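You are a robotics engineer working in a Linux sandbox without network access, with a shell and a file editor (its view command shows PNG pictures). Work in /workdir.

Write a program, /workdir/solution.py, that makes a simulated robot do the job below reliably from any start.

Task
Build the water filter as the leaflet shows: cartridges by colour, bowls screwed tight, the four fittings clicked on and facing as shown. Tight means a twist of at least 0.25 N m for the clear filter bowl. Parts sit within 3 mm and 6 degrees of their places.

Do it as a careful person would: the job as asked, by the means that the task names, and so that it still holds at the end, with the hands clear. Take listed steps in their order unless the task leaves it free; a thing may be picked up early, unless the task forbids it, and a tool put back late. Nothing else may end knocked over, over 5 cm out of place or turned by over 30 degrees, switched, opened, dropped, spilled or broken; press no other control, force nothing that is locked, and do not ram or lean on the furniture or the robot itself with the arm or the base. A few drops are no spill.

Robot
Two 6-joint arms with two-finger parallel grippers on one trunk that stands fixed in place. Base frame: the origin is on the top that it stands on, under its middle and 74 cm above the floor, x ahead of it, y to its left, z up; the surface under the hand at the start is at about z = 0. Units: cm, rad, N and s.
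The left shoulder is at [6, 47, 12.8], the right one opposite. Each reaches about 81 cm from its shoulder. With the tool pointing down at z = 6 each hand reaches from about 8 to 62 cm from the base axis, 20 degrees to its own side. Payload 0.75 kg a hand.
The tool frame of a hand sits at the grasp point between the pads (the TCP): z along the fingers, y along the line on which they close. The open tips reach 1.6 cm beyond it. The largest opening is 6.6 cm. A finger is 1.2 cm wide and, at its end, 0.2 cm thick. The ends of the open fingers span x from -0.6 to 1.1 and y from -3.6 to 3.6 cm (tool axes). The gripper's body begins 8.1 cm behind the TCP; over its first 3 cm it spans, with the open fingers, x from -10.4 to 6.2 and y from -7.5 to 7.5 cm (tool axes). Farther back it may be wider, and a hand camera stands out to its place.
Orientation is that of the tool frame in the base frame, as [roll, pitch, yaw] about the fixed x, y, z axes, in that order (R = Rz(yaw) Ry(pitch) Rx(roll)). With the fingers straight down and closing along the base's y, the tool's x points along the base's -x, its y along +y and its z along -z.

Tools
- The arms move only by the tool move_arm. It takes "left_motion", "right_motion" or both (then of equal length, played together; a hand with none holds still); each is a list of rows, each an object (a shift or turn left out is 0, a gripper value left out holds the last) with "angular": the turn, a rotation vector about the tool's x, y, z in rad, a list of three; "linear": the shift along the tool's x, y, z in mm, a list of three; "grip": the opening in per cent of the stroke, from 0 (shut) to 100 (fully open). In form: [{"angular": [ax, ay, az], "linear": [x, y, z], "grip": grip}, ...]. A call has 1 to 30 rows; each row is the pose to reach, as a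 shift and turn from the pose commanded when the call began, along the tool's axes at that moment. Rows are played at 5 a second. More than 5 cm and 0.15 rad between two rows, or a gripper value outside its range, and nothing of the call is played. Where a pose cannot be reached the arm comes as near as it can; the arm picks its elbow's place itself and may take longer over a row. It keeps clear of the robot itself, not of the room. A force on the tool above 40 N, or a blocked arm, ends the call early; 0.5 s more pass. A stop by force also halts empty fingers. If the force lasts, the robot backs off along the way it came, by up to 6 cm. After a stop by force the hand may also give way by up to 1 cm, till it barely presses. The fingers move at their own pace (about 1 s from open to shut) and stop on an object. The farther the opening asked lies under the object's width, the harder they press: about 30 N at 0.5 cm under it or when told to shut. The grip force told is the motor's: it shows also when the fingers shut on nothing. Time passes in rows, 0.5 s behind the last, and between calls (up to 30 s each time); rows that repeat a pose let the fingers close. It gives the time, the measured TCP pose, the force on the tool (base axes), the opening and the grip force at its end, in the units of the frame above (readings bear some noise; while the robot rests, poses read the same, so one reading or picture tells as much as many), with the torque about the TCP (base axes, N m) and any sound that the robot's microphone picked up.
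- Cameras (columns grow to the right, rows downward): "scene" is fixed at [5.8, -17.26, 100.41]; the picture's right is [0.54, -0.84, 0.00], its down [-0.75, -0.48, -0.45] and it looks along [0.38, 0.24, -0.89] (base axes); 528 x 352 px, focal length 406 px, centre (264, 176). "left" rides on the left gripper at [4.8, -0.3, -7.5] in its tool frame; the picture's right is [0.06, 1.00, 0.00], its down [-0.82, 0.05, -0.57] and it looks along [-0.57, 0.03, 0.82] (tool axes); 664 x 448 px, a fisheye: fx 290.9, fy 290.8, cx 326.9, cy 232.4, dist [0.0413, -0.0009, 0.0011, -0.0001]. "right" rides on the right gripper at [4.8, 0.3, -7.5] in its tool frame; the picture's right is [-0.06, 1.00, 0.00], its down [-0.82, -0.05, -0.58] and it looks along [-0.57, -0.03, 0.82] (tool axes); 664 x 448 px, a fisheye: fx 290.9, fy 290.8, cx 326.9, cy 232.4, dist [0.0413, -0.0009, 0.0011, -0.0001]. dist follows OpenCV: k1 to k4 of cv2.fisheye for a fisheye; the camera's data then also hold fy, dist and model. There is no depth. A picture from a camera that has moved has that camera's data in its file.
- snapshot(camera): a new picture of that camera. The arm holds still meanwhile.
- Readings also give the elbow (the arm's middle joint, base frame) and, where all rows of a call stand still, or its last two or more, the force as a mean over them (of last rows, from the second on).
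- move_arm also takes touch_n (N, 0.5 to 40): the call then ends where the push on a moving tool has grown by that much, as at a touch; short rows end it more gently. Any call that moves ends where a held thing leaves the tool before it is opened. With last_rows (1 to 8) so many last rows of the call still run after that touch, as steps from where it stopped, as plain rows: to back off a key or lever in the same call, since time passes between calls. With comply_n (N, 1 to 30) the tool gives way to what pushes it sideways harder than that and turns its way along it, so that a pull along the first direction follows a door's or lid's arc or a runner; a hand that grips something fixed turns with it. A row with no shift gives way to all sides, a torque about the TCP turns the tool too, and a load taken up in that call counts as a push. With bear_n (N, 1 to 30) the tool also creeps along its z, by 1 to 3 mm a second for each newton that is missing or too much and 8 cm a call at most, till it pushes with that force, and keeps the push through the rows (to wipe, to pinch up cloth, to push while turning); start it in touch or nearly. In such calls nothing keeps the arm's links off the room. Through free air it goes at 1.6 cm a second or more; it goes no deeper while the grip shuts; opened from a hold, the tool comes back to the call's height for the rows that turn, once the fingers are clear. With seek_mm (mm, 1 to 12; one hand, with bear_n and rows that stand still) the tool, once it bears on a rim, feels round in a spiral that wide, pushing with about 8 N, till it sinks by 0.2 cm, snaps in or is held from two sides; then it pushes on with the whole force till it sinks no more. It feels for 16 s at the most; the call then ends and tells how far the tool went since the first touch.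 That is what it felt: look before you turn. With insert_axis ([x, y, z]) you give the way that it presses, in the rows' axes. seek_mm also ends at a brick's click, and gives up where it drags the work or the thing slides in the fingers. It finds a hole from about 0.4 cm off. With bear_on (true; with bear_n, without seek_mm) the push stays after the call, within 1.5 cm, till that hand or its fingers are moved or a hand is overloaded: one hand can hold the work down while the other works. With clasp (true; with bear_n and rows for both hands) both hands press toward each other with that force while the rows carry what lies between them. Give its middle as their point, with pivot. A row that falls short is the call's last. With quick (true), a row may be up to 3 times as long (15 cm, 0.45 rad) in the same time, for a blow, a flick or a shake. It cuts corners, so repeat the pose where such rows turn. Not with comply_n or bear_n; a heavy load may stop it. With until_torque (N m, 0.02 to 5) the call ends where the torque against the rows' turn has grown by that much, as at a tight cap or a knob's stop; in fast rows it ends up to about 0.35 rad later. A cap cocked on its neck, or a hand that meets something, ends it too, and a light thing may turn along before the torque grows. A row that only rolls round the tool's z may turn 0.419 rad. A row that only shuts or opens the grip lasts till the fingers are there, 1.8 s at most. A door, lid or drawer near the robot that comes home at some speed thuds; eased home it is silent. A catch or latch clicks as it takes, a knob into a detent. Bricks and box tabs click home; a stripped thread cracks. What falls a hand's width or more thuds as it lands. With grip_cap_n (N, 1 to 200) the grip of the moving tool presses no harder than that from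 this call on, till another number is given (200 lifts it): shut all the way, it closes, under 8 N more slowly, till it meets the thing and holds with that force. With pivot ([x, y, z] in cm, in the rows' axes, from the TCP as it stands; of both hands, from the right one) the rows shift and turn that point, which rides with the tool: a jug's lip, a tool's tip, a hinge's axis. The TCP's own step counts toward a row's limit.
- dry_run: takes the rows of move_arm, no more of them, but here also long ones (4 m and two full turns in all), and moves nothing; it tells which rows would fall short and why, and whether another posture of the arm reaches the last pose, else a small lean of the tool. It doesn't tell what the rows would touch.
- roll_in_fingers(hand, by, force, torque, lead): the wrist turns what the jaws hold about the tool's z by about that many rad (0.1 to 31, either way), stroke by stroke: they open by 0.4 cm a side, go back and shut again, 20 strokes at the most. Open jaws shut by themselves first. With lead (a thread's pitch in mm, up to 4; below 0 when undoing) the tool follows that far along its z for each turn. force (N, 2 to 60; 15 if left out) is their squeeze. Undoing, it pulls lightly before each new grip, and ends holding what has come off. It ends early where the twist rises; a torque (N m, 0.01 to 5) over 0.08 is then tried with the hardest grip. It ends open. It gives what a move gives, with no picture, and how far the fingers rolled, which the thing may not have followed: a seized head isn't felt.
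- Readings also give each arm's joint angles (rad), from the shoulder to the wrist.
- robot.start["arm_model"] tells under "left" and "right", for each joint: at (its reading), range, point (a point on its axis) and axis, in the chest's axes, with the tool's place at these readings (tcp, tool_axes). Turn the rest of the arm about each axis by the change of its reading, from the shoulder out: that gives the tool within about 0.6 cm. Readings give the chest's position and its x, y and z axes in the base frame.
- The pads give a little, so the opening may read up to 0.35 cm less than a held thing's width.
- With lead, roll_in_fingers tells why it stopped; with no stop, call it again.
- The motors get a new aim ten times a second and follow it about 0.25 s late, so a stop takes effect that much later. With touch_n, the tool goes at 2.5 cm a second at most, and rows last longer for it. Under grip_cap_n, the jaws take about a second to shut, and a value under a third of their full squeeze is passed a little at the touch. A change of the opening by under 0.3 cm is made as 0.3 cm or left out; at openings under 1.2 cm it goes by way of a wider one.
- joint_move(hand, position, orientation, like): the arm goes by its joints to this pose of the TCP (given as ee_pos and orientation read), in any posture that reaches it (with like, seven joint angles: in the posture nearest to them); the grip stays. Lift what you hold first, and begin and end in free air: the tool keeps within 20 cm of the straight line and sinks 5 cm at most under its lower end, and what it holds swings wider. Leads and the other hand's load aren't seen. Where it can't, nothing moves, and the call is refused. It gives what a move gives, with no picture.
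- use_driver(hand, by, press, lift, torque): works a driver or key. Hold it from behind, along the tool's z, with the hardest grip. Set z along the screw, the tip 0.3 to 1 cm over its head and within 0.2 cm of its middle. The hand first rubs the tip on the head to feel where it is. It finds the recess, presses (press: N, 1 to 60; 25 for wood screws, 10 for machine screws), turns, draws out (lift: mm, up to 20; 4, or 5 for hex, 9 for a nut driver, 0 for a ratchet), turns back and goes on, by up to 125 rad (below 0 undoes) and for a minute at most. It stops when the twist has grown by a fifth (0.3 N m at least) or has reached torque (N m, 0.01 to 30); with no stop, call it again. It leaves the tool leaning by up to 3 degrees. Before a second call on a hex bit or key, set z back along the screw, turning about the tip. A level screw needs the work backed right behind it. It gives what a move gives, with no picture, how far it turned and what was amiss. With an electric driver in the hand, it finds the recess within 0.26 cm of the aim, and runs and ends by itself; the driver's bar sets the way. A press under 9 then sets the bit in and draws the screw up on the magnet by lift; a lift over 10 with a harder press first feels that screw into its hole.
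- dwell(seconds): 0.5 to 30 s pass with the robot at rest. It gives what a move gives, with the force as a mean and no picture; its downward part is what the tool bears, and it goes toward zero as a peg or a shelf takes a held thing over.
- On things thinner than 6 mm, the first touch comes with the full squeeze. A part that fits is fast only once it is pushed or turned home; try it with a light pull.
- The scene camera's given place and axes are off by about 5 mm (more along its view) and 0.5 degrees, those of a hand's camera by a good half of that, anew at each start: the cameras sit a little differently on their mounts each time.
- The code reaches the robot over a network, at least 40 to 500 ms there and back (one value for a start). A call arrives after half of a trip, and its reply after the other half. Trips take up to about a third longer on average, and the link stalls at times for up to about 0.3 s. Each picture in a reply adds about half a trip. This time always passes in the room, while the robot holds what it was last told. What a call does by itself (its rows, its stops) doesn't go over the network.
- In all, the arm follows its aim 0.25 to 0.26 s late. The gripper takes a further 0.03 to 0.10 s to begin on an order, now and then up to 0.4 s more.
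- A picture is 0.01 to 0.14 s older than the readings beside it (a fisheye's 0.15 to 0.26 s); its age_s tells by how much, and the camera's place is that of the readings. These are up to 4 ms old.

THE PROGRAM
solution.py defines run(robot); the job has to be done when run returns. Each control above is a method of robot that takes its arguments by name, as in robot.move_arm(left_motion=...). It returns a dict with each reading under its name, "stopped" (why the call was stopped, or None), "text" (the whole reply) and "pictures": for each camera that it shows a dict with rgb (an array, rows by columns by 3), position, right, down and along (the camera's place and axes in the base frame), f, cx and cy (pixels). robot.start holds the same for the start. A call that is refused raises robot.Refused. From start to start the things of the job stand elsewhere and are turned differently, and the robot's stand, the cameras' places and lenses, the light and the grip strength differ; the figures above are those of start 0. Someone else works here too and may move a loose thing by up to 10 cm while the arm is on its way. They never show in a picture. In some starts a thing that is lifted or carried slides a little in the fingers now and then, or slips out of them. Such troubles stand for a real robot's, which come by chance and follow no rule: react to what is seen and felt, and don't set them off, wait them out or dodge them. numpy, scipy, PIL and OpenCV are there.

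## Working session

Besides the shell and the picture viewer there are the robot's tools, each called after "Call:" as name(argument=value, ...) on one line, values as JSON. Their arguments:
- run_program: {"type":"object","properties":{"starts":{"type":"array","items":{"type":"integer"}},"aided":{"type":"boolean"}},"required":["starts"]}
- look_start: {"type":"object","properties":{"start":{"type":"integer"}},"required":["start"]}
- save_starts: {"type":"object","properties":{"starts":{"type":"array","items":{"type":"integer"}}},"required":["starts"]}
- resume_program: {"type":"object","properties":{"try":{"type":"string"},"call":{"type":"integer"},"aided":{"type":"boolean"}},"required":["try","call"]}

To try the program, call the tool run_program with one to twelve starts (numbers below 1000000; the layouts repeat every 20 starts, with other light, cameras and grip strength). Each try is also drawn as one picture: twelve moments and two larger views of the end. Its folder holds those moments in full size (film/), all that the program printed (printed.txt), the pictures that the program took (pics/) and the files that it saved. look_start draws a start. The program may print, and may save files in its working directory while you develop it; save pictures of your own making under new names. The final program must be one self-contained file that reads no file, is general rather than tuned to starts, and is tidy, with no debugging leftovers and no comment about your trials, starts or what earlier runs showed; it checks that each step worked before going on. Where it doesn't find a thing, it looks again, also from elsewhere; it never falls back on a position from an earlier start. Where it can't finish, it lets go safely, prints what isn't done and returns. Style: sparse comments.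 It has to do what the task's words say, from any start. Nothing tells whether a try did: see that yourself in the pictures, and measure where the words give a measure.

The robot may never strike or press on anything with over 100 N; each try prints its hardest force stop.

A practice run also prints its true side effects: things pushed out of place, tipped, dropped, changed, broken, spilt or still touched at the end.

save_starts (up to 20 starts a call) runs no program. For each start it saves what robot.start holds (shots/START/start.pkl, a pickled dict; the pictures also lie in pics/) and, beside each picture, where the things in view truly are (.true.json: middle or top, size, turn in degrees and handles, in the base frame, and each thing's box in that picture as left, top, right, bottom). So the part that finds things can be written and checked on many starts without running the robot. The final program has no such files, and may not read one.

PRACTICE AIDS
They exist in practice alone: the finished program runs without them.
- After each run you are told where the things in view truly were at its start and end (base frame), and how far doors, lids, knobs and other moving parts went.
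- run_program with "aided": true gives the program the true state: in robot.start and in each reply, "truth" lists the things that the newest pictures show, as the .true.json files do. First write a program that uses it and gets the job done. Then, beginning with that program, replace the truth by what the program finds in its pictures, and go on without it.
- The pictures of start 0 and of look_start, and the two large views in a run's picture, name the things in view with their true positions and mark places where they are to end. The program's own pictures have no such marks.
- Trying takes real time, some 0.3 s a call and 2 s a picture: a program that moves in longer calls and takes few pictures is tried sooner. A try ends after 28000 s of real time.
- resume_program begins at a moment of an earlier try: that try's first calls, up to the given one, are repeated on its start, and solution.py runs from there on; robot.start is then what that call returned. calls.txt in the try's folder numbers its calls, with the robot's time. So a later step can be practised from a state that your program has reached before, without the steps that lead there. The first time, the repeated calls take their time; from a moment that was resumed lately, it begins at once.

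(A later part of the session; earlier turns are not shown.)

```bash
cd /workdir; cat src/i_job.py
```

```text
SHIFTS = ((0, 0), (0, 0), (-0.2, 0), (0.2, 0), (0, 0.2), (0, -0.2), (-0.4, 0), (0.4, 0), (0, 0.4), (0, -0.4))
SEATED = np.array([0.15, 0.15, 0.3, 0.03, 0.03, 0.08])
TIGHT = 0.4


class Job(Hands):
    """Builds the filter."""

    def seatings(self, thing, seat):
        """The ways in which a part may sit on its seat; a ring may hang on the rim of its socket."""
        return perches(self.base() @ seat, 0.68, 0.26) if thing.kind is RING else [self.base() @ seat]

    def review(self, arm, thing, seat):
        """Looks how a part that was let go sits on its seat, and takes the hand off it."""
        def seen():
            view = self.look(arm)
            thing.place(self.base() @ seat, SEATED)
            return self.see(view, thing, 0.05, self.seatings(thing, seat))

        near = thing.kind is not SPOUT and seen()
        self.leave(arm, thing)
        if not (near or seen()):
            raise Trouble(f'the {thing.kind.name} is not seen on its seat')

    def straighten(self, arm, goal):
        """A hard push on a plug can leave its cartridge leaning; light ones to the side set it upright."""
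        for share in (0.3, 0.7, 1.2):
            off = self.offset(arm, goal)
            if norm(off[:2]) > 0.09 and off[2] < 0.5:
                arm.press(self.centred(arm, frame(-share * off * [1, 1, 0]) @ goal, max(0, off[2] - 0.1)), 6)
                self.watch(arm)

    def insert(self, arm, goal):
        """Pushes the held part onto its seat. Where it stops on the rim, it is tried again a little to one side."""
        kind = arm.held.kind
        for shift in SHIFTS:
            aim = frame((*shift, 0)) @ goal
            if kind is SPOUT:
                self.sound(arm, aim)
            self.align(arm, aim, kind.mouth + 0.5, 0.05)
            arm.move(self.centred(arm, aim, kind.mouth - 0.6), step=0.4, free=False)
            if kind is PLUG or self.offset(arm, goal)[2] < kind.mouth - 0.3:
                self.watch(arm)
                for force in kind.pushes:
                    height = self.offset(arm, goal)[2] - (0.9 if force < 10 else 0.4)
                    arm.press(self.centred(arm, aim, max(0.35 * (kind is SPOUT), height)), force)
                    self.watch(arm)
                    if kind is PLUG and force >= 20:
                        self.straighten(arm, goal)
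                    if self.offset(arm, goal)[2] < 0.05 and force >= 20:
                        break
                if self.offset(arm, goal)[2] < (0.95 if kind is SPOUT else 0.5):
                    return
            arm.move(self.centred(arm, aim, kind.mouth + 0.6), step=0.5, free=False)
        raise Trouble(f'the {kind.name} would not go on')

    def place(self, arm, goal):
        kind = arm.held.kind
        self.travel(arm, self.centred(arm, goal, kind.mouth + (2.7 if kind is SPOUT else 1.3)))
        if kind is RING:
            self.align(arm, goal, kind.mouth + 0.5, 0.05)
        elif kind is BOWL:
            self.align(arm, goal, kind.mouth + 0.3, 0.15)
            arm.move(self.centred(arm, goal, 2.1), step=1.0)
            self.align(arm, goal, 1.6, 0.05)
            for force in (2, 6):
                arm.press(self.centred(arm, goal, 0.5), force)
                self.watch(arm)
        else:
            self.insert(arm, goal)
        self.review(arm, self.release(arm), goal)

    def touch(self, thing, point, opening, yaw=0.0):
        """Brings fingertips over a point in the base's frame; gives the arm and its pose for a shift from that point."""
        grip, posts, options = thing.kind.grips[0], self.posts(thing), []
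        wide = grip.opening if thing.kind is SPOUT else opening
        for side, lean in grip.ways[grip.seating]:
            R, edge = pointing(np.radians(side), np.radians(lean)), np.clip(lean / 5 + 1, -1, 1)
            tip = np.array([0.45 + 0.35 * edge, 0, 1.51 + 0.04 * edge])
            on = frame(point - R @ tip, R)
            options += [(self.strain(arm, self.base() @ on, wide, 3, posts) + abs(side) / 60 + abs(lean - grip.leans[0]) / 10
                         + norm(gap(arm.hand(), self.base() @ on)[:3]) / 30, arm, tip, on) for arm in self.arms]
        cost, arm, tip, on = min(options, key=SCORE)
        if cost == np.inf:
            raise Trouble(f'no hand can press on the {thing.kind.name}')

        def touching(shift):
            return self.base() @ twist(np.r_[shift, 0, 0, yaw], point) @ on

        over = thing.kind.heights(thing.pose)[1] - MAT - point[2] + 1.2
        self.make_way(arm)
        arm.width = wide
        self.travel(arm, touching(over * Z))
        if thing.kind is SPOUT:
            self.look(arm)
            arm.settle(touching(over * Z), 0.15, tip, tries=2)
            arm.move(touching(0.9 * Z), step=0.8)
        self.look(arm)
        arm.settle(touching((0.45 if thing.kind is SPOUT else 0.9) * Z), 0.06, tip)
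        if wide > opening:
            arm.grip(opening)
        return arm, touching

    def push_ring(self, thing, seat):
        """Pushes the high side of a ring down and off the rim of its socket."""
        T = inv(self.base()) @ thing.pose
        out = -unit(T[:3, 2] * [1, 1, 0] + 0.1 * (T - seat)[:3, 3] * [1, 1, 0])
        high = carry(T, 2.62 * unit(out @ T[:3, :3] * [1, 1, 0]) + 0.48 * Z)
        arm, touching = self.touch(thing, high - 0.08 * out, 0)
        arm.press(touching(0.25 * out - 0.7 * Z), 4)
        arm.move(touching(0.25 * out + 1.0 * Z), step=0.5, free=False)
        arm.grip(3)
        self.review(arm, thing, seat)

    def face(self, thing, seat):
        """Turns the spout on its pin till it faces as it should. It is held at its bend, where it can't roll in the fingers."""
        for within in (0.03, 0.04, 0.05):
            yaw = np.radians(heading_of(inv(self.base() @ seat) @ thing.pose))
            if abs(yaw) < within:
                break
            arm, _ = self.touch(thing, carry(seat @ upright((0, 0, 0), yaw), BEND), 0, yaw)
            arm.move(twist(np.r_[0, 0, 0, 0, 0, -yaw], (self.base() @ seat)[:3, 3]) @ arm.hand(), free=False)
            arm.grip(thing.kind.grips[0].opening)
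            self.review(arm, thing, seat)

    def push_home(self, thing, seat):
        """Pushes on a part with the fingertips. Once clicked on, a fitting turns no more."""
        kind = thing.kind
        if kind is SPOUT:
            self.face(thing, seat)
        height, opening = kind.pushed_at
        above = (inv(self.base() @ seat) @ thing.pose)[2, 3]
        above = np.clip(above, 0, 0.2) if kind is SPOUT else above
        arm, touching = self.touch(thing, carry(seat, (height + above) * Z), opening)
        for force in (14, 22, 30):
            arm.press(touching(min(0.1 - above, 0) * Z), force)
            if arm.snapped:
                break
        arm.move(touching((0.5 if kind is SPOUT else 0.9) * Z), step=0.5, free=False)
        arm.grip(kind.grips[0].opening)
        self.review(arm, thing, seat)

    def sweep(self, thing, seat):
        """The arm and lean that can turn a bowl on its socket farthest, and the headings between which they can."""
        posts, options = self.posts(thing), []
        for arm, lean in product(self.arms, TWIST.leans):
            run = []
            for heading in range(-140, 141, 5):
                easy = self.strain(arm, self.base() @ seat @ TWIST.hand(heading, lean), STROKE, 1.0, posts) < 4.5
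                run = run + [heading] if easy else []
                if len(run) > 6:
                    first, last = run[-1], run[-27:][0]
                    options.append((first - last - 1.5 * lean - abs(first + last) / 20, arm, lean, first, last))
        if not options:
            raise Trouble('no hand can turn the bowl')
        return max(options, key=SCORE)[1:]

    def stroke(self, arm, seat, degrees, step):
        """Turns the gripped bowl clockwise about its axis; tells whether its twist stopped the hand."""
        start, axis = arm.hand(), carry(self.base() @ seat, (0, 0, 0))
        angles = np.linspace(0, -np.radians(degrees), int(degrees / step) + 2)[1:]
        aims, _, _ = arm.course([twist(np.r_[0, 0, 0, 0, 0, a], axis) @ start for a in angles])
        arm.send([aim + arm.give(aim, 5) for aim in aims + aims[-1:]], until_torque=TIGHT)
        return 'torque' in arm.stopped

    def screw(self, thing, seat):
        """Turns a bowl till it resists, and then once more, slowly and with a new grip."""
        arm, lean, first, last = self.sweep(thing, seat)

        def around(heading, height=0.3):
            return raised(self.base() @ seat, height) @ TWIST.hand(heading, lean)

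        self.make_way(arm)
        arm.width = STROKE
        self.travel(arm, self.within_reach(arm, around(first, 4.7)))
        self.look(arm)
        arm.settle(self.within_reach(arm, around(first, 4.7)), 0.15, tries=2)
        arm.move(around(first), step=0.8)
        idle, resists = 0.27, False
        for _ in range(int(1500 / (first - last)) + 3):
            arm.grip(0)
            if abs(arm.opening - 5.3) > 0.45:
                raise Trouble('the fingers missed the bowl')
            slowly = resists
            resists = self.stroke(arm, seat, 10, 0.5 if slowly else 5) or arm.torque[2] > idle + 0.3
            tight = slowly and resists
            if not resists:
                idle = min(idle, arm.torque[2])
                resists = self.stroke(arm, seat, first - last - 10, 5)
            arm.relax()
            arm.grip(STROKE)
            if tight:
                break
            self.look(arm)
            arm.regain()
            now = heading_of(inv(self.base()) @ arm.hand())
            arm.follow([around(h) for h in np.linspace(now, first, int(abs(first - now) / 7) + 2)])
        self.review(arm, thing, seat)
        thing.fast = tight and (inv(self.base() @ seat) @ thing.pose)[2, 3] < 0.25

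    def advance(self, thing, seat):
        """Does what a part needs next, going by how it lies; tells when it needs nothing more."""
        kind, off = thing.kind, inv(self.base() @ seat) @ thing.pose
        beside, height, tilt, turned = norm(off[:2, 3]), off[2, 3], tilt_of(off), abs(heading_of(off)) * kind.faces
        if kind.faces and beside < 0.8:
            thing.fast = self.left.snapped or self.right.snapped
        if thing.fast or kind is not BOWL and not kind.faces and beside < 0.3 and abs(height) < 0.2 and tilt < 5:
            return True
        if kind is RING and beside < 0.9 and abs(height) < 1.8:
            self.push_ring(thing, seat)
        elif beside < 0.8 and abs(height) < (1.0 if kind is BOWL else kind.mouth - 0.4) and tilt < 10 and turned < (15 if kind is SPOUT else 2.7):
            (self.screw if kind is BOWL else self.push_home)(thing, seat)
        else:
            take = self.plan(thing, seat)
            if not take:
                raise Trouble(f'no hand can take the {kind.name} to its place')
            self.pick(thing, take)
            (self.place if norm(gap(take.goal, seat)[:3]) < 0.1 else self.set_down)(take.arm, take.goal)
        return False

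    def fit(self, kind, seat):
        parts = [t for t in self.things if t.kind is kind and t.seat is None]
        if not parts:
            raise Trouble(f'no {kind.name} was found')
        thing = min(parts, key=lambda t: norm(t.pose[:2, 3] - self.base()[:2, 3]))
        self.left.snapped = self.right.snapped = False
        troubles = []
        for _ in range(40):
            try:
                if thing.lost:
                    self.free_hands()
                    if not self.refind(thing, self.seatings(thing, seat)):
                        break
                if self.advance(thing, seat):
                    return self.fix(thing, seat)
            except Trouble as trouble:
                thing.lost = True
                troubles.append(str(trouble))
                if len(troubles) > 14 or troubles.count(str(trouble)) > 4:
                    raise
                print(f'Trying again: {trouble}.')
        raise Trouble(f'the {kind.name} could not be fitted')

    def to_do(self):
        return [step for step in STEPS if not any(thing.seat is step[1] for thing in self.things)]

    def finish(self):
        with suppress(Trouble):
            self.free_hands()
        for arm in self.arms:
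            with suppress(Trouble):
                self.park(arm)
        for kind, _, place in self.to_do():
            print(f'Not done: the {kind.name} on {place}.')


def run(robot):
    job = Job(robot)
    try:
        job.prepare()
        for kind, seat, _ in job.to_do():
            job.fit(kind, seat)
    except Trouble as trouble:
        print(f'Stopped: {trouble}.')
    job.finish()
```

```bash
cd /workdir; cat src/h_hands.py; cat dev/pm.py; ls runs/051_start60/pics | tail -50
```

```text
SPINS = [upright((0, 0, 0), np.radians(a)) for a in range(-180, 180, 15)]
Take = namedtuple('Take', 'cost arm grip on lift goal')


def easiest(takes, *ends):
    """Of some takes, the one that leads most easily to one of the ends; it gets that end's goal."""
    options = [(take.cost + end[way].cost, take, end[way]) for end in ends for way, take in takes.items() if way in end]
    if options:
        cost, take, end = min(options, key=SCORE)
        return take._replace(cost=cost, goal=end.goal @ end.on @ inv(take.on))


class Hands(Scout):
    """Takes parts up and carries them. A take has the hand `on` its part, and the part's `goal` in the base's frame."""

    def takes(self, thing, goal, seated=False):
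        """The best take of a part at a pose for each arm, grip and lean, and for each side where its sides differ."""
        kind, posts, best = thing.kind, self.posts(thing), {}
        under, low = np.vstack([posts, self.stands]), 1.9 * (seated and kind is RING)
        under = under[aside(carry(self.base() @ goal, kind.middle), under) < 10]
        ground = np.clip(kind.heights(self.base() @ goal)[0], 0, MAT)
        for rank, grip in enumerate(kind.grips):
            hands = raised(self.base(), low) @ goal @ grip.poses
            allowed = kind.clear[grip] & (grip.seating | (not seated))
            steep = np.nonzero(allowed & (hands[:, 2, 2] < -0.47) & (np.abs(hands[:, 2, 1]) < 0.45))[0]
            hands = hands[steep]
            tips = carry_each(hands, np.vstack([both(TIP, grip.opening), both(TIP, grip.width)]))
            lifts = np.max(self.floor(tips, under, ground) + 0.02 - tips[..., 2], axis=-1, initial=0) * (not seated)
            hands = raised(hands, lifts)
            costs = 6 * rank + 6 * lifts + np.abs(175 - tilt_of(hands)) / 20 + np.abs(heading_of(hands)) / (60 if seated else 30)
            costs += sum(7 * np.exp(-np.sum(((hands - tried) * [1.6, 1.6, 1.6, 0.4]) ** 2, axis=(1, 2))) for tried in thing.tries)
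            for arm in self.arms:
                strains = self.strain(arm, hands, grip.opening, kind.mouth + 0.8 - low if seated else 4, posts)
                for k, cost, lift in zip(steep, costs + strains, lifts):
                    way = arm, grip, grip.ways[k, 1], grip.ways[k, 0] * kind.faces
                    if lift < grip.dip - 0.12 and cost < (best[way].cost if way in best else np.inf):
                        best[way] = Take(cost, arm, grip, grip.poses[k], lift, goal)
        return best

    def rests(self, thing, seat):
        """Where a part can be put down on its way, and what that costs. The spout stands only on its pin."""
        kind, base, posts = thing.kind, self.base(), np.vstack([self.posts(thing), self.stands])
        for strip in range(-28, 29, 8):
            spots = np.array([[x, y + strip, 0] for x in np.arange(-14, 5, 0.5) for y in np.arange(-4, 4, 0.5)])
            spot = spots[np.argmax(np.minimum(self.room(carry(base, spots), posts), 4.6) - 0.01 * np.abs(spots[:, 0] + 10))]
            for rest in (kind.laid(R, spot) for R in kind.falls()):
                room = self.room(carry(base @ rest, kind.points[::3]) * [1, 1, 0] + MAT * Z, posts).min()
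                if room > 0.3:
                    yield rest, 4 + 2 * max(0, 1.2 - room) + tilt_of(rest) / 30
        yield from ((seat @ spin, 6) for spin in SPINS if kind is SPOUT and abs(heading_of(spin)) < 125)

    def plan(self, thing, seat):
        """The first take on the easiest way to a seat. That way may lead over rests; its last carry counts threefold."""
        takes, seatings = self.takes(thing, inv(self.base()) @ thing.pose), self.takes(thing, seat, seated=True)

        def onward(takes, stops):
            direct = easiest(takes, seatings)
            options = direct and direct._replace(cost=3 * direct.cost), easiest(takes, stops)
            return min(filter(None, options), key=lambda take: take.cost, default=None)

        stops, best = {}, onward(takes, {})
        if best and best.cost < (21 if thing.kind is BOWL or tilt_of(thing.pose) > 30 else 60):
            return best
        rests = [(self.takes(thing, rest), cost) for rest, cost in self.rests(thing, seat)]
        for there, cost in 3 * rests:
            then = onward(there, stops)
            for way, take in there.items() if then else ():
                if way not in stops or take.cost + cost + then.cost < stops[way].cost:
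                    stops[way] = take._replace(cost=take.cost + cost + then.cost)
        return onward(takes, stops)

    def pick(self, thing, take):
        arm, grip, kind = take.arm, take.grip, thing.kind

        def goal(height):
            return raised(thing.pose @ take.on, take.lift + height)

        over = kind.heights(thing.pose)[1] + 2.6 - goal(0)[2, 3]
        thing.tries.append(goal(0))
        self.make_way(arm)
        arm.width = grip.opening
        self.travel(arm, goal(over))
        for height, slack in ((over, 0.8), (0.45, 0.25)):
            if height < over:
                arm.move(goal(height), step=0.8)
            if not self.see(self.look(arm), thing, slack) and kind.looks(thing.pose) is kind.pieces:
                raise Trouble(f'the {kind.name} is not where it was')
            arm.settle(goal(height), 0.2, tries=2)
        arm.settle(goal(0), 0.08, 1.0 * Z)
        arm.grip(0, kind.squeeze)
        if abs(arm.opening - grip.width + 0.1) > min(0.45, 0.5 * grip.width):
            raise Trouble(f'the fingers missed the {kind.name}')
        hold = inv(arm.hand()) @ thing.pose
        point, axis = carry(hold, grip.point), hold[:3, 2]
        centring = twist(np.r_[0, -grip.wall - point[1], 0, axis[1] * np.cross(Y, axis)], point)
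        arm.held, arm.grasp, arm.hold, thing.home = thing, grip, centring @ hold, thing.pose
        arm.move(raised(arm.hand(), 2.5), step=0.8)
        beyond = carry(inv(self.base()) @ thing.pose, kind.points)[:, 0].max() - COUNTER_FRONT + 1
        if beyond > 0:
            arm.move(frame(-beyond * X) @ arm.hand(), step=0.8)
        self.watch(arm, needed=True)
        thing.tries.pop()

    def watch(self, arm, needed=False):
        """Looks at the base and at the part in the hand. Held from the side, the chrome spout shows too little."""
        view, faint = self.look(arm), arm.held.kind is SPOUT and not arm.grasp.pieces
        if not (faint or self.see_held(view)) and needed and not self.see_held(self.look(arm)):
            raise Trouble(f'the {arm.held.kind.name} is not seen in the hand')

    def offset(self, arm, goal):
        """How far the held part is from a goal."""
        return (inv(self.base()) @ arm.hand() @ arm.hold - goal)[:3, 3]

    def centred(self, arm, goal, height):
        """The hand's pose that holds its part straight over a goal."""
        return raised(self.base() @ goal, height) @ inv(arm.hold)

    def align(self, arm, goal, height, within):
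        """Brings the held part over its goal by sight."""
        for patience in (1, 1, 1.5, 2, 2.5, 3):
            self.watch(arm, needed=True)
            if self.strain(arm, self.centred(arm, goal, height), arm.grasp.width, 0, self.posts()) == np.inf:
                raise Trouble(f'the {arm.held.kind.name} has slid too far in the fingers')
            off = self.offset(arm, goal) - height * Z
            close = norm(off[:2]) < 0.25 and abs(off[2]) < 0.5
            if arm.settle(self.centred(arm, goal, height), patience * within, arm.hold[:3, 3]) and close:
                return
        raise Trouble(f'the {arm.held.kind.name} would not line up')

    def sound(self, arm, goal):
        """Lowers the spout toward a pin. No picture tells how far it has slid down in the fingers, but an early touch does."""
        def touches(height):
            arm.move(self.centred(arm, goal, height), step=0.5, free=False)
            return self.offset(arm, goal)[2] > height + 0.25

        for _ in range(3):
            arm.move(raised(arm.hand(), 4.2 - self.offset(arm, goal)[2]), step=0.8)
            self.watch(arm)
            arm.settle(self.centred(arm, goal, 4.2), 0.1, arm.hold[:3, 3])
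            if not any(map(touches, (3.5, 2.85, 2.2, 1.55))):
                break
            slid, sight = self.offset(arm, goal)[2] - 1.35, carry(arm.hold, 2.2 * Z) - arm.mount[:3, 3]
            arm.hold = frame(-slid * sight / (sight @ arm.hold[:3, 2])) @ arm.hold
        arm.move(raised(arm.hand(), 2.1 - self.offset(arm, goal)[2]), step=0.8)

    def set_down(self, arm, goal):
        """Stands the held part on the mat or on its holder."""
        for height, move in ((5.5, self.travel), (1.6, Arm.move)):
            if arm.held.kind is SPOUT and tilt_of(goal) < 30 and height < 5:
                self.sound(arm, goal)
            move(arm, self.centred(arm, goal, height))
            self.watch(arm)
            arm.settle(self.centred(arm, goal, height), 0.08, arm.hold[:3, 3])
        arm.move(self.centred(arm, goal, 0.5), step=0.5, free=False)
        arm.press(self.centred(arm, goal, 0), 3)
        self.watch(arm)
        self.leave(arm, self.release(arm))

    def release(self, arm):
        thing = arm.let_go()
        arm.grip(arm.grasp.opening - 0.3)
        return thing

    def leave(self, arm, thing):
        """Lifts the open hand off a part."""
        hand = arm.hand()
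        arm.move(raised(hand, max(thing.kind.heights(thing.pose)[1] + 2.6 - hand[2, 3], 1)), step=0.8)

    def free_hands(self):
        """Puts back what is held, opens the fingers and lifts them clear."""
        for arm in self.arms:
            if arm.held:
                with suppress(Trouble):
                    self.set_down(arm, inv(self.base()) @ arm.held.pose)
            if arm.held:
                self.release(arm)
            if self.lowest(arm, arm.hand()) < HIGH - 2.2:
                arm.grip(arm.opening + 1.2)
                self.climb(arm, HIGH - 1.7)
import sys, glob, cv2, numpy as np
run=sys.argv[1]; ns=[a for a in sys.argv[2:] if a.isdigit()]
s=float(next((a[2:] for a in sys.argv if a.startswith('s=')),0.6)); c=int(next((a[2:] for a in sys.argv if a.startswith('c=')),4))
ims=[]
for n in ns:
    f=glob.glob(f'runs/{run}/pics/{int(n):03d}_*.png')[0]; im=cv2.resize(cv2.imread(f),(int(664*s),int(448*s)),interpolation=cv2.INTER_AREA)
    cv2.putText(im,n,(4,16),0,0.6,(0,255,255),2); ims.append(im)
while len(ims)%c: ims.append(ims[0]*0)
cv2.imwrite('v/a.png',np.vstack([np.hstack(ims[i:i+c]) for i in range(0,len(ims),c)]))
893_right.json
893_right.png
895_right.json
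895_right.png
898_right.json
898_right.png
903_right.json
903_right.png
907_right.json
907_right.png
917_right.json
917_right.png
919_right.json
919_right.png
922_right.json
922_right.png
926_right.json
926_right.png
935_right.json
935_right.png
937_right.json
937_right.png
941_right.json
941_right.png
945_right.json
945_right.png
950_right.json
950_right.png
953_right.json
953_right.png
956_right.json
956_right.png
960_right.json
960_right.png
966_right.json
966_right.png
968_right.json
968_right.png
971_right.json
971_right.png
976_right.json
976_right.png
983_right.json
983_right.png
986_right.json
986_right.png
989_right.json
989_right.png
993_right.json
993_right.png
```

```bash
cd /workdir; cat src/g_job.py
```

```text
HIGH = 17.5


def pose(p, heading=0.0, lean=0.0):
    return frame(p, pointing(np.radians(heading), np.radians(lean)))


def perches(T, height, tilt):
    """A pose, and poses in which a part has caught on what it should slide over."""
    return [T] + [T @ frame(height * Z, turn(tilt * axis)) for axis in CIRCLE[:-1:6]]


def both(points, opening):
    """Points of one finger, on both."""
    return np.vstack([(points + Y * opening / 2) * [1, side, 1] for side in (1, -1)])


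class Scout(Bench):
    """Moves the hands about and finds the things."""

    def park(self, arm):
        goal = pose((24, 36 * arm.sign, 25), -20 * arm.sign)
        if norm(gap(arm.hand(), goal)[:3]) > 4:
            self.travel(arm, goal)

    def make_way(self, arm):
        self.park(self.right if arm is self.left else self.left)

    def lowest(self, arm, hand):
        """The lowest point of the hand and its load."""
        low = min(hand[2, 3] - 1.7, carry(hand, HOUSING)[:, 2].min())
        return min(low, arm.held.kind.heights(hand @ arm.hold)[0] - 0.3) if arm.held else low

    def within_reach(self, arm, hand):
        """The pose, drawn toward the shoulder or away from it as far as it has to be."""
        wrist = arm.chain.wrist(hand)
        out = norm(wrist[:2])
        return frame(unit(wrist * [1, 1, 0]) * (np.clip(out, 14, np.sqrt(59.5 ** 2 - wrist[2] ** 2)) - out)) @ hand

    def strain(self, arm, hands, opening, rise, posts):
        """How awkward it is to have the hand at some poses and to lift it from there."""
        wrist = arm.chain.wrist(hands)
        far, near = np.maximum(lengths(wrist), lengths(wrist + Z * rise)), lengths(wrist[..., :2])
        lifted = raised(hands, np.maximum(rise, HIGH - hands[..., 2, 3]))
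        easy = (far < 59) & (near > 14) & arm.chain.supple(hands) & arm.chain.supple(lifted)
        points = carry_each(hands[easy], np.vstack([both(SHANK, opening), both(SHANK, max(0, opening - 1.8)), HOUSING]))
        room = np.zeros(np.shape(easy))
        x, _, z = np.moveaxis(carry(inv(self.base()), points), -1, 0)
        counter = np.minimum(np.maximum(COUNTER_FRONT - x, z - COUNTER_TOP), COUNTER_THINGS - x)
        room[easy] = np.min([self.room(points, posts), z, counter], axis=(0, -1))
        far_out, close_in, tight = np.maximum(0, [far - 53, 24 - near, 1.8 - room])
        return np.where(room > 0.2, far_out ** 2 / 5 + close_in / 3 + 2 * tight ** 2 + 10 * np.abs(hands[..., 2, 1]), np.inf)

    def over(self, arm, hand, level):
        """The pose, raised till the hand and its load are above a level and the gripper's body clears the counter."""
        hand = raised(hand, max(0, level - self.lowest(arm, hand)))
        x, _, z = carry(inv(self.base()) @ hand, HOUSING).T
        return self.within_reach(arm, raised(hand, np.max(COUNTER_TOP + 1.2 - z[x > COUNTER_FRONT - 0.2], initial=0)))

    def climb(self, arm, level):
        if self.lowest(arm, arm.hand()) < level - 0.5:
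            arm.move(self.over(arm, arm.hand(), level))

    def travel(self, arm, goal):
        """Goes to a pose over the top of all that stands in between."""
        way = gap(arm.hand(), goal)
        passed = carry_each(np.array([arm.hand(), *arm.swing(goal)]), np.array([0 * Z, -10 * Z]))[..., :2]
        tops = [kind.heights(T)[1] for kind, T in self.standing() if lengths(passed - T[:2, 3]).min() < (18 if kind is BASE else 11)]
        unknown = not self.things or any(thing.lost and thing is not arm.held for thing in self.things)
        level = HIGH - 1.7 if unknown else max(tops, default=MAT) + 2.0
        if norm(way[:2]) < 1.5 and norm(way[3:]) < 0.2:
            level = MAT
        self.climb(arm, level)
        arm.regain()
        above = self.over(arm, goal, level)
        descent = line(above, goal) if above[2, 3] > goal[2, 3] else []
        if not arm.follow([self.over(arm, hand, level - 0.5) for hand in arm.swing(above)] + descent):
            raise Trouble(f'the {arm.side} arm was stopped on its way')

    def look(self, arm, hand=None):
        """Takes a picture, from a pose if one is given, and keeps track of the base with it."""
        if hand is not None:
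            self.travel(arm, self.within_reach(arm, hand))
        view = arm.look()
        view.tracked = self.track(view)
        return view

    def visit(self, arm, x, y, z, heading, lean):
        """Looks from a pose that is given for the left hand, relative to the base."""
        view = self.look(arm, self.base() @ pose((x, y * arm.sign, z), heading * arm.sign, lean))
        arm.find_fingers(view)
        return view

    def find_base(self):
        view = View(self.robot.snapshot(camera='scene')['pictures']['scene'])
        cells = [upright((x, y, MAT), yaw) for x in range(15, 66, 10) for y in range(-30, 31, 10) for yaw in np.linspace(-0.6, 0.6, 13)]
        for _, guess in scan(view, view.read, BASE.pieces, cells, 10, [])[:4]:
            self.x[-3:] = *guess[:2, 3], turn_of(guess[:3, :3])[2]
            if self.visit(self.left, -1, 8, 18, 0, 0).tracked:
                return
        raise Trouble('the base was not found')

    def calibrate(self, arm):
        places = ((-1, 8, 18, 0, 0), (2, 6, 17, -50, 5), (2, -2, 17, -55, 35), (-2, 8, 17, -95, 15), (-9, 4, 17, 20, 20))
        for _ in range(2):
            if sum(self.visit(arm, *place).tracked for place in places) > 3 and arm.mount_share:
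                return
        raise Trouble(f'the {arm.side} camera could not be calibrated')

    def prepare(self):
        for arm in self.arms:
            self.park(arm)
        self.find_base()
        for places in (((-11, 4, 18, 0, 0), (-11, 24, 18, 0, 0), (1, 26, 18, 0, 0)),
                       ((-8, 10, 16, -40, 0), (-4, 20, 16, -40, 0), (-7, 32, 16, 30, 0), (-14, 22, 16, 20, 10))):
            views = []
            for arm in self.arms:
                if not self.things:
                    self.calibrate(arm)
                views += [self.visit(arm, *place) for place in places]
                self.park(arm)
            self.collect(views)
            if not any(map(self.missing, KIT)):
                return

    def inspect(self, spot, earlier=None):
        """Takes a picture of a spot from an easy pose; after an earlier picture, from another side."""
        ways = np.array(list(product(range(-120, 121, 20), (0, 4, 8), (0, 20))))
        hands = np.array([upright((*spot[:2], HIGH), np.radians(side)) @ pose((-back, 0, 0), 0, lean) for side, back, lean in ways])
        costs = np.abs(ways - [0, 4, 0]) @ [1 / 30, 1 / 2, 1 / 10]
        if earlier:
            costs += np.maximum(0, 60 - np.abs(ways[:, 0] - heading_of(earlier.arm.hand(earlier.q))))
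        costs = np.array([costs + self.strain(arm, hands, STROKE, 0, self.posts()) + norm(arm.hand()[:2, 3] - spot[:2]) / 10
                          for arm in self.arms])
        if costs.min() == np.inf:
            raise Trouble(f'no hand can look at {spot.round()}')
        side, k = np.unravel_index(costs.argmin(), costs.shape)
        arm = self.arms[side]
        self.make_way(arm)
        arm.width = STROKE
        return self.look(arm, hands[k])

    def refind(self, thing, poses):
        """Looks for a part where it was last seen, and then farther and farther off; tells whether it was found."""
        last, view, poses = thing.middle(), None, [thing.pose, *perches(thing.home, 0.4, 0.18), *poses]
        spots = sorted((np.array([x, y, MAT]) for x in (18, 29, 40) for y in range(-36, 37, 12)), key=lambda p: norm(p - last))
        for k, spot in enumerate([last, last, *spots[1:]]):
            with suppress(Trouble):
                view = self.inspect(spot, view if k == 1 else None)
                sightings = self.sightings(view, thing, poses, spot)
                if sightings:
                    spot = carry(max(sightings, key=lambda s: s[1] * merit(s[0]))[0].pose, thing.kind.middle)
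                    other = self.inspect(spot, view)
                    fit = self.identify([view, other], thing, sightings + self.sightings(other, thing, poses, spot))
                    if fit:
                        thing.pose, thing.doubt, thing.lost = thing.kind.righted(fit.pose, thing.pose), fit.doubt, False
                        return True
        return False
```

```bash
cd /workdir; ls runs/051_start60/pics/*.png | xargs -n1 basename | awk -F_ '$1>=820' | tr '\n' ' '; echo; wc -l runs/051_start60/calls.txt; ls runs/051_start60; tail -3 runs/051_start60/calls.txt
```

```text
820_right.png 823_right.png 830_right.png 835_right.png 837_right.png 847_right.png 849_right.png 852_right.png 854_right.png 859_right.png 864_right.png 872_right.png 877_right.png 879_right.png 882_right.png 888_right.png 893_right.png 895_right.png 898_right.png 903_right.png 907_right.png 917_right.png 919_right.png 922_right.png 926_right.png 935_right.png 937_right.png 941_right.png 945_right.png 950_right.png 953_right.png 956_right.png 960_right.png 966_right.png 968_right.png 971_right.png 976_right.png 983_right.png 986_right.png 989_right.png 993_right.png 
938 runs/051_start60/calls.txt
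calls.txt
film
film.png
pics
printed.txt
solution.py
936 1932.9 s move_arm
937 1933.8 s joint_move
938 1939.1 s move_arm
```

```bash
cd /workdir; python3 dev/pm.py 051_start60 872 877 879 882 888 893 895 898 903 907 917 919 922 926 935 937 941 945 950 953 s=0.55 c=4; cp v/a.png v/a1.png; python3 dev/pm.py 051_start60 956 960 966 968 971 976 983 986 989 993 s=0.7 c=3; cp v/a.png v/a2.png
```

```text
(no output)
```

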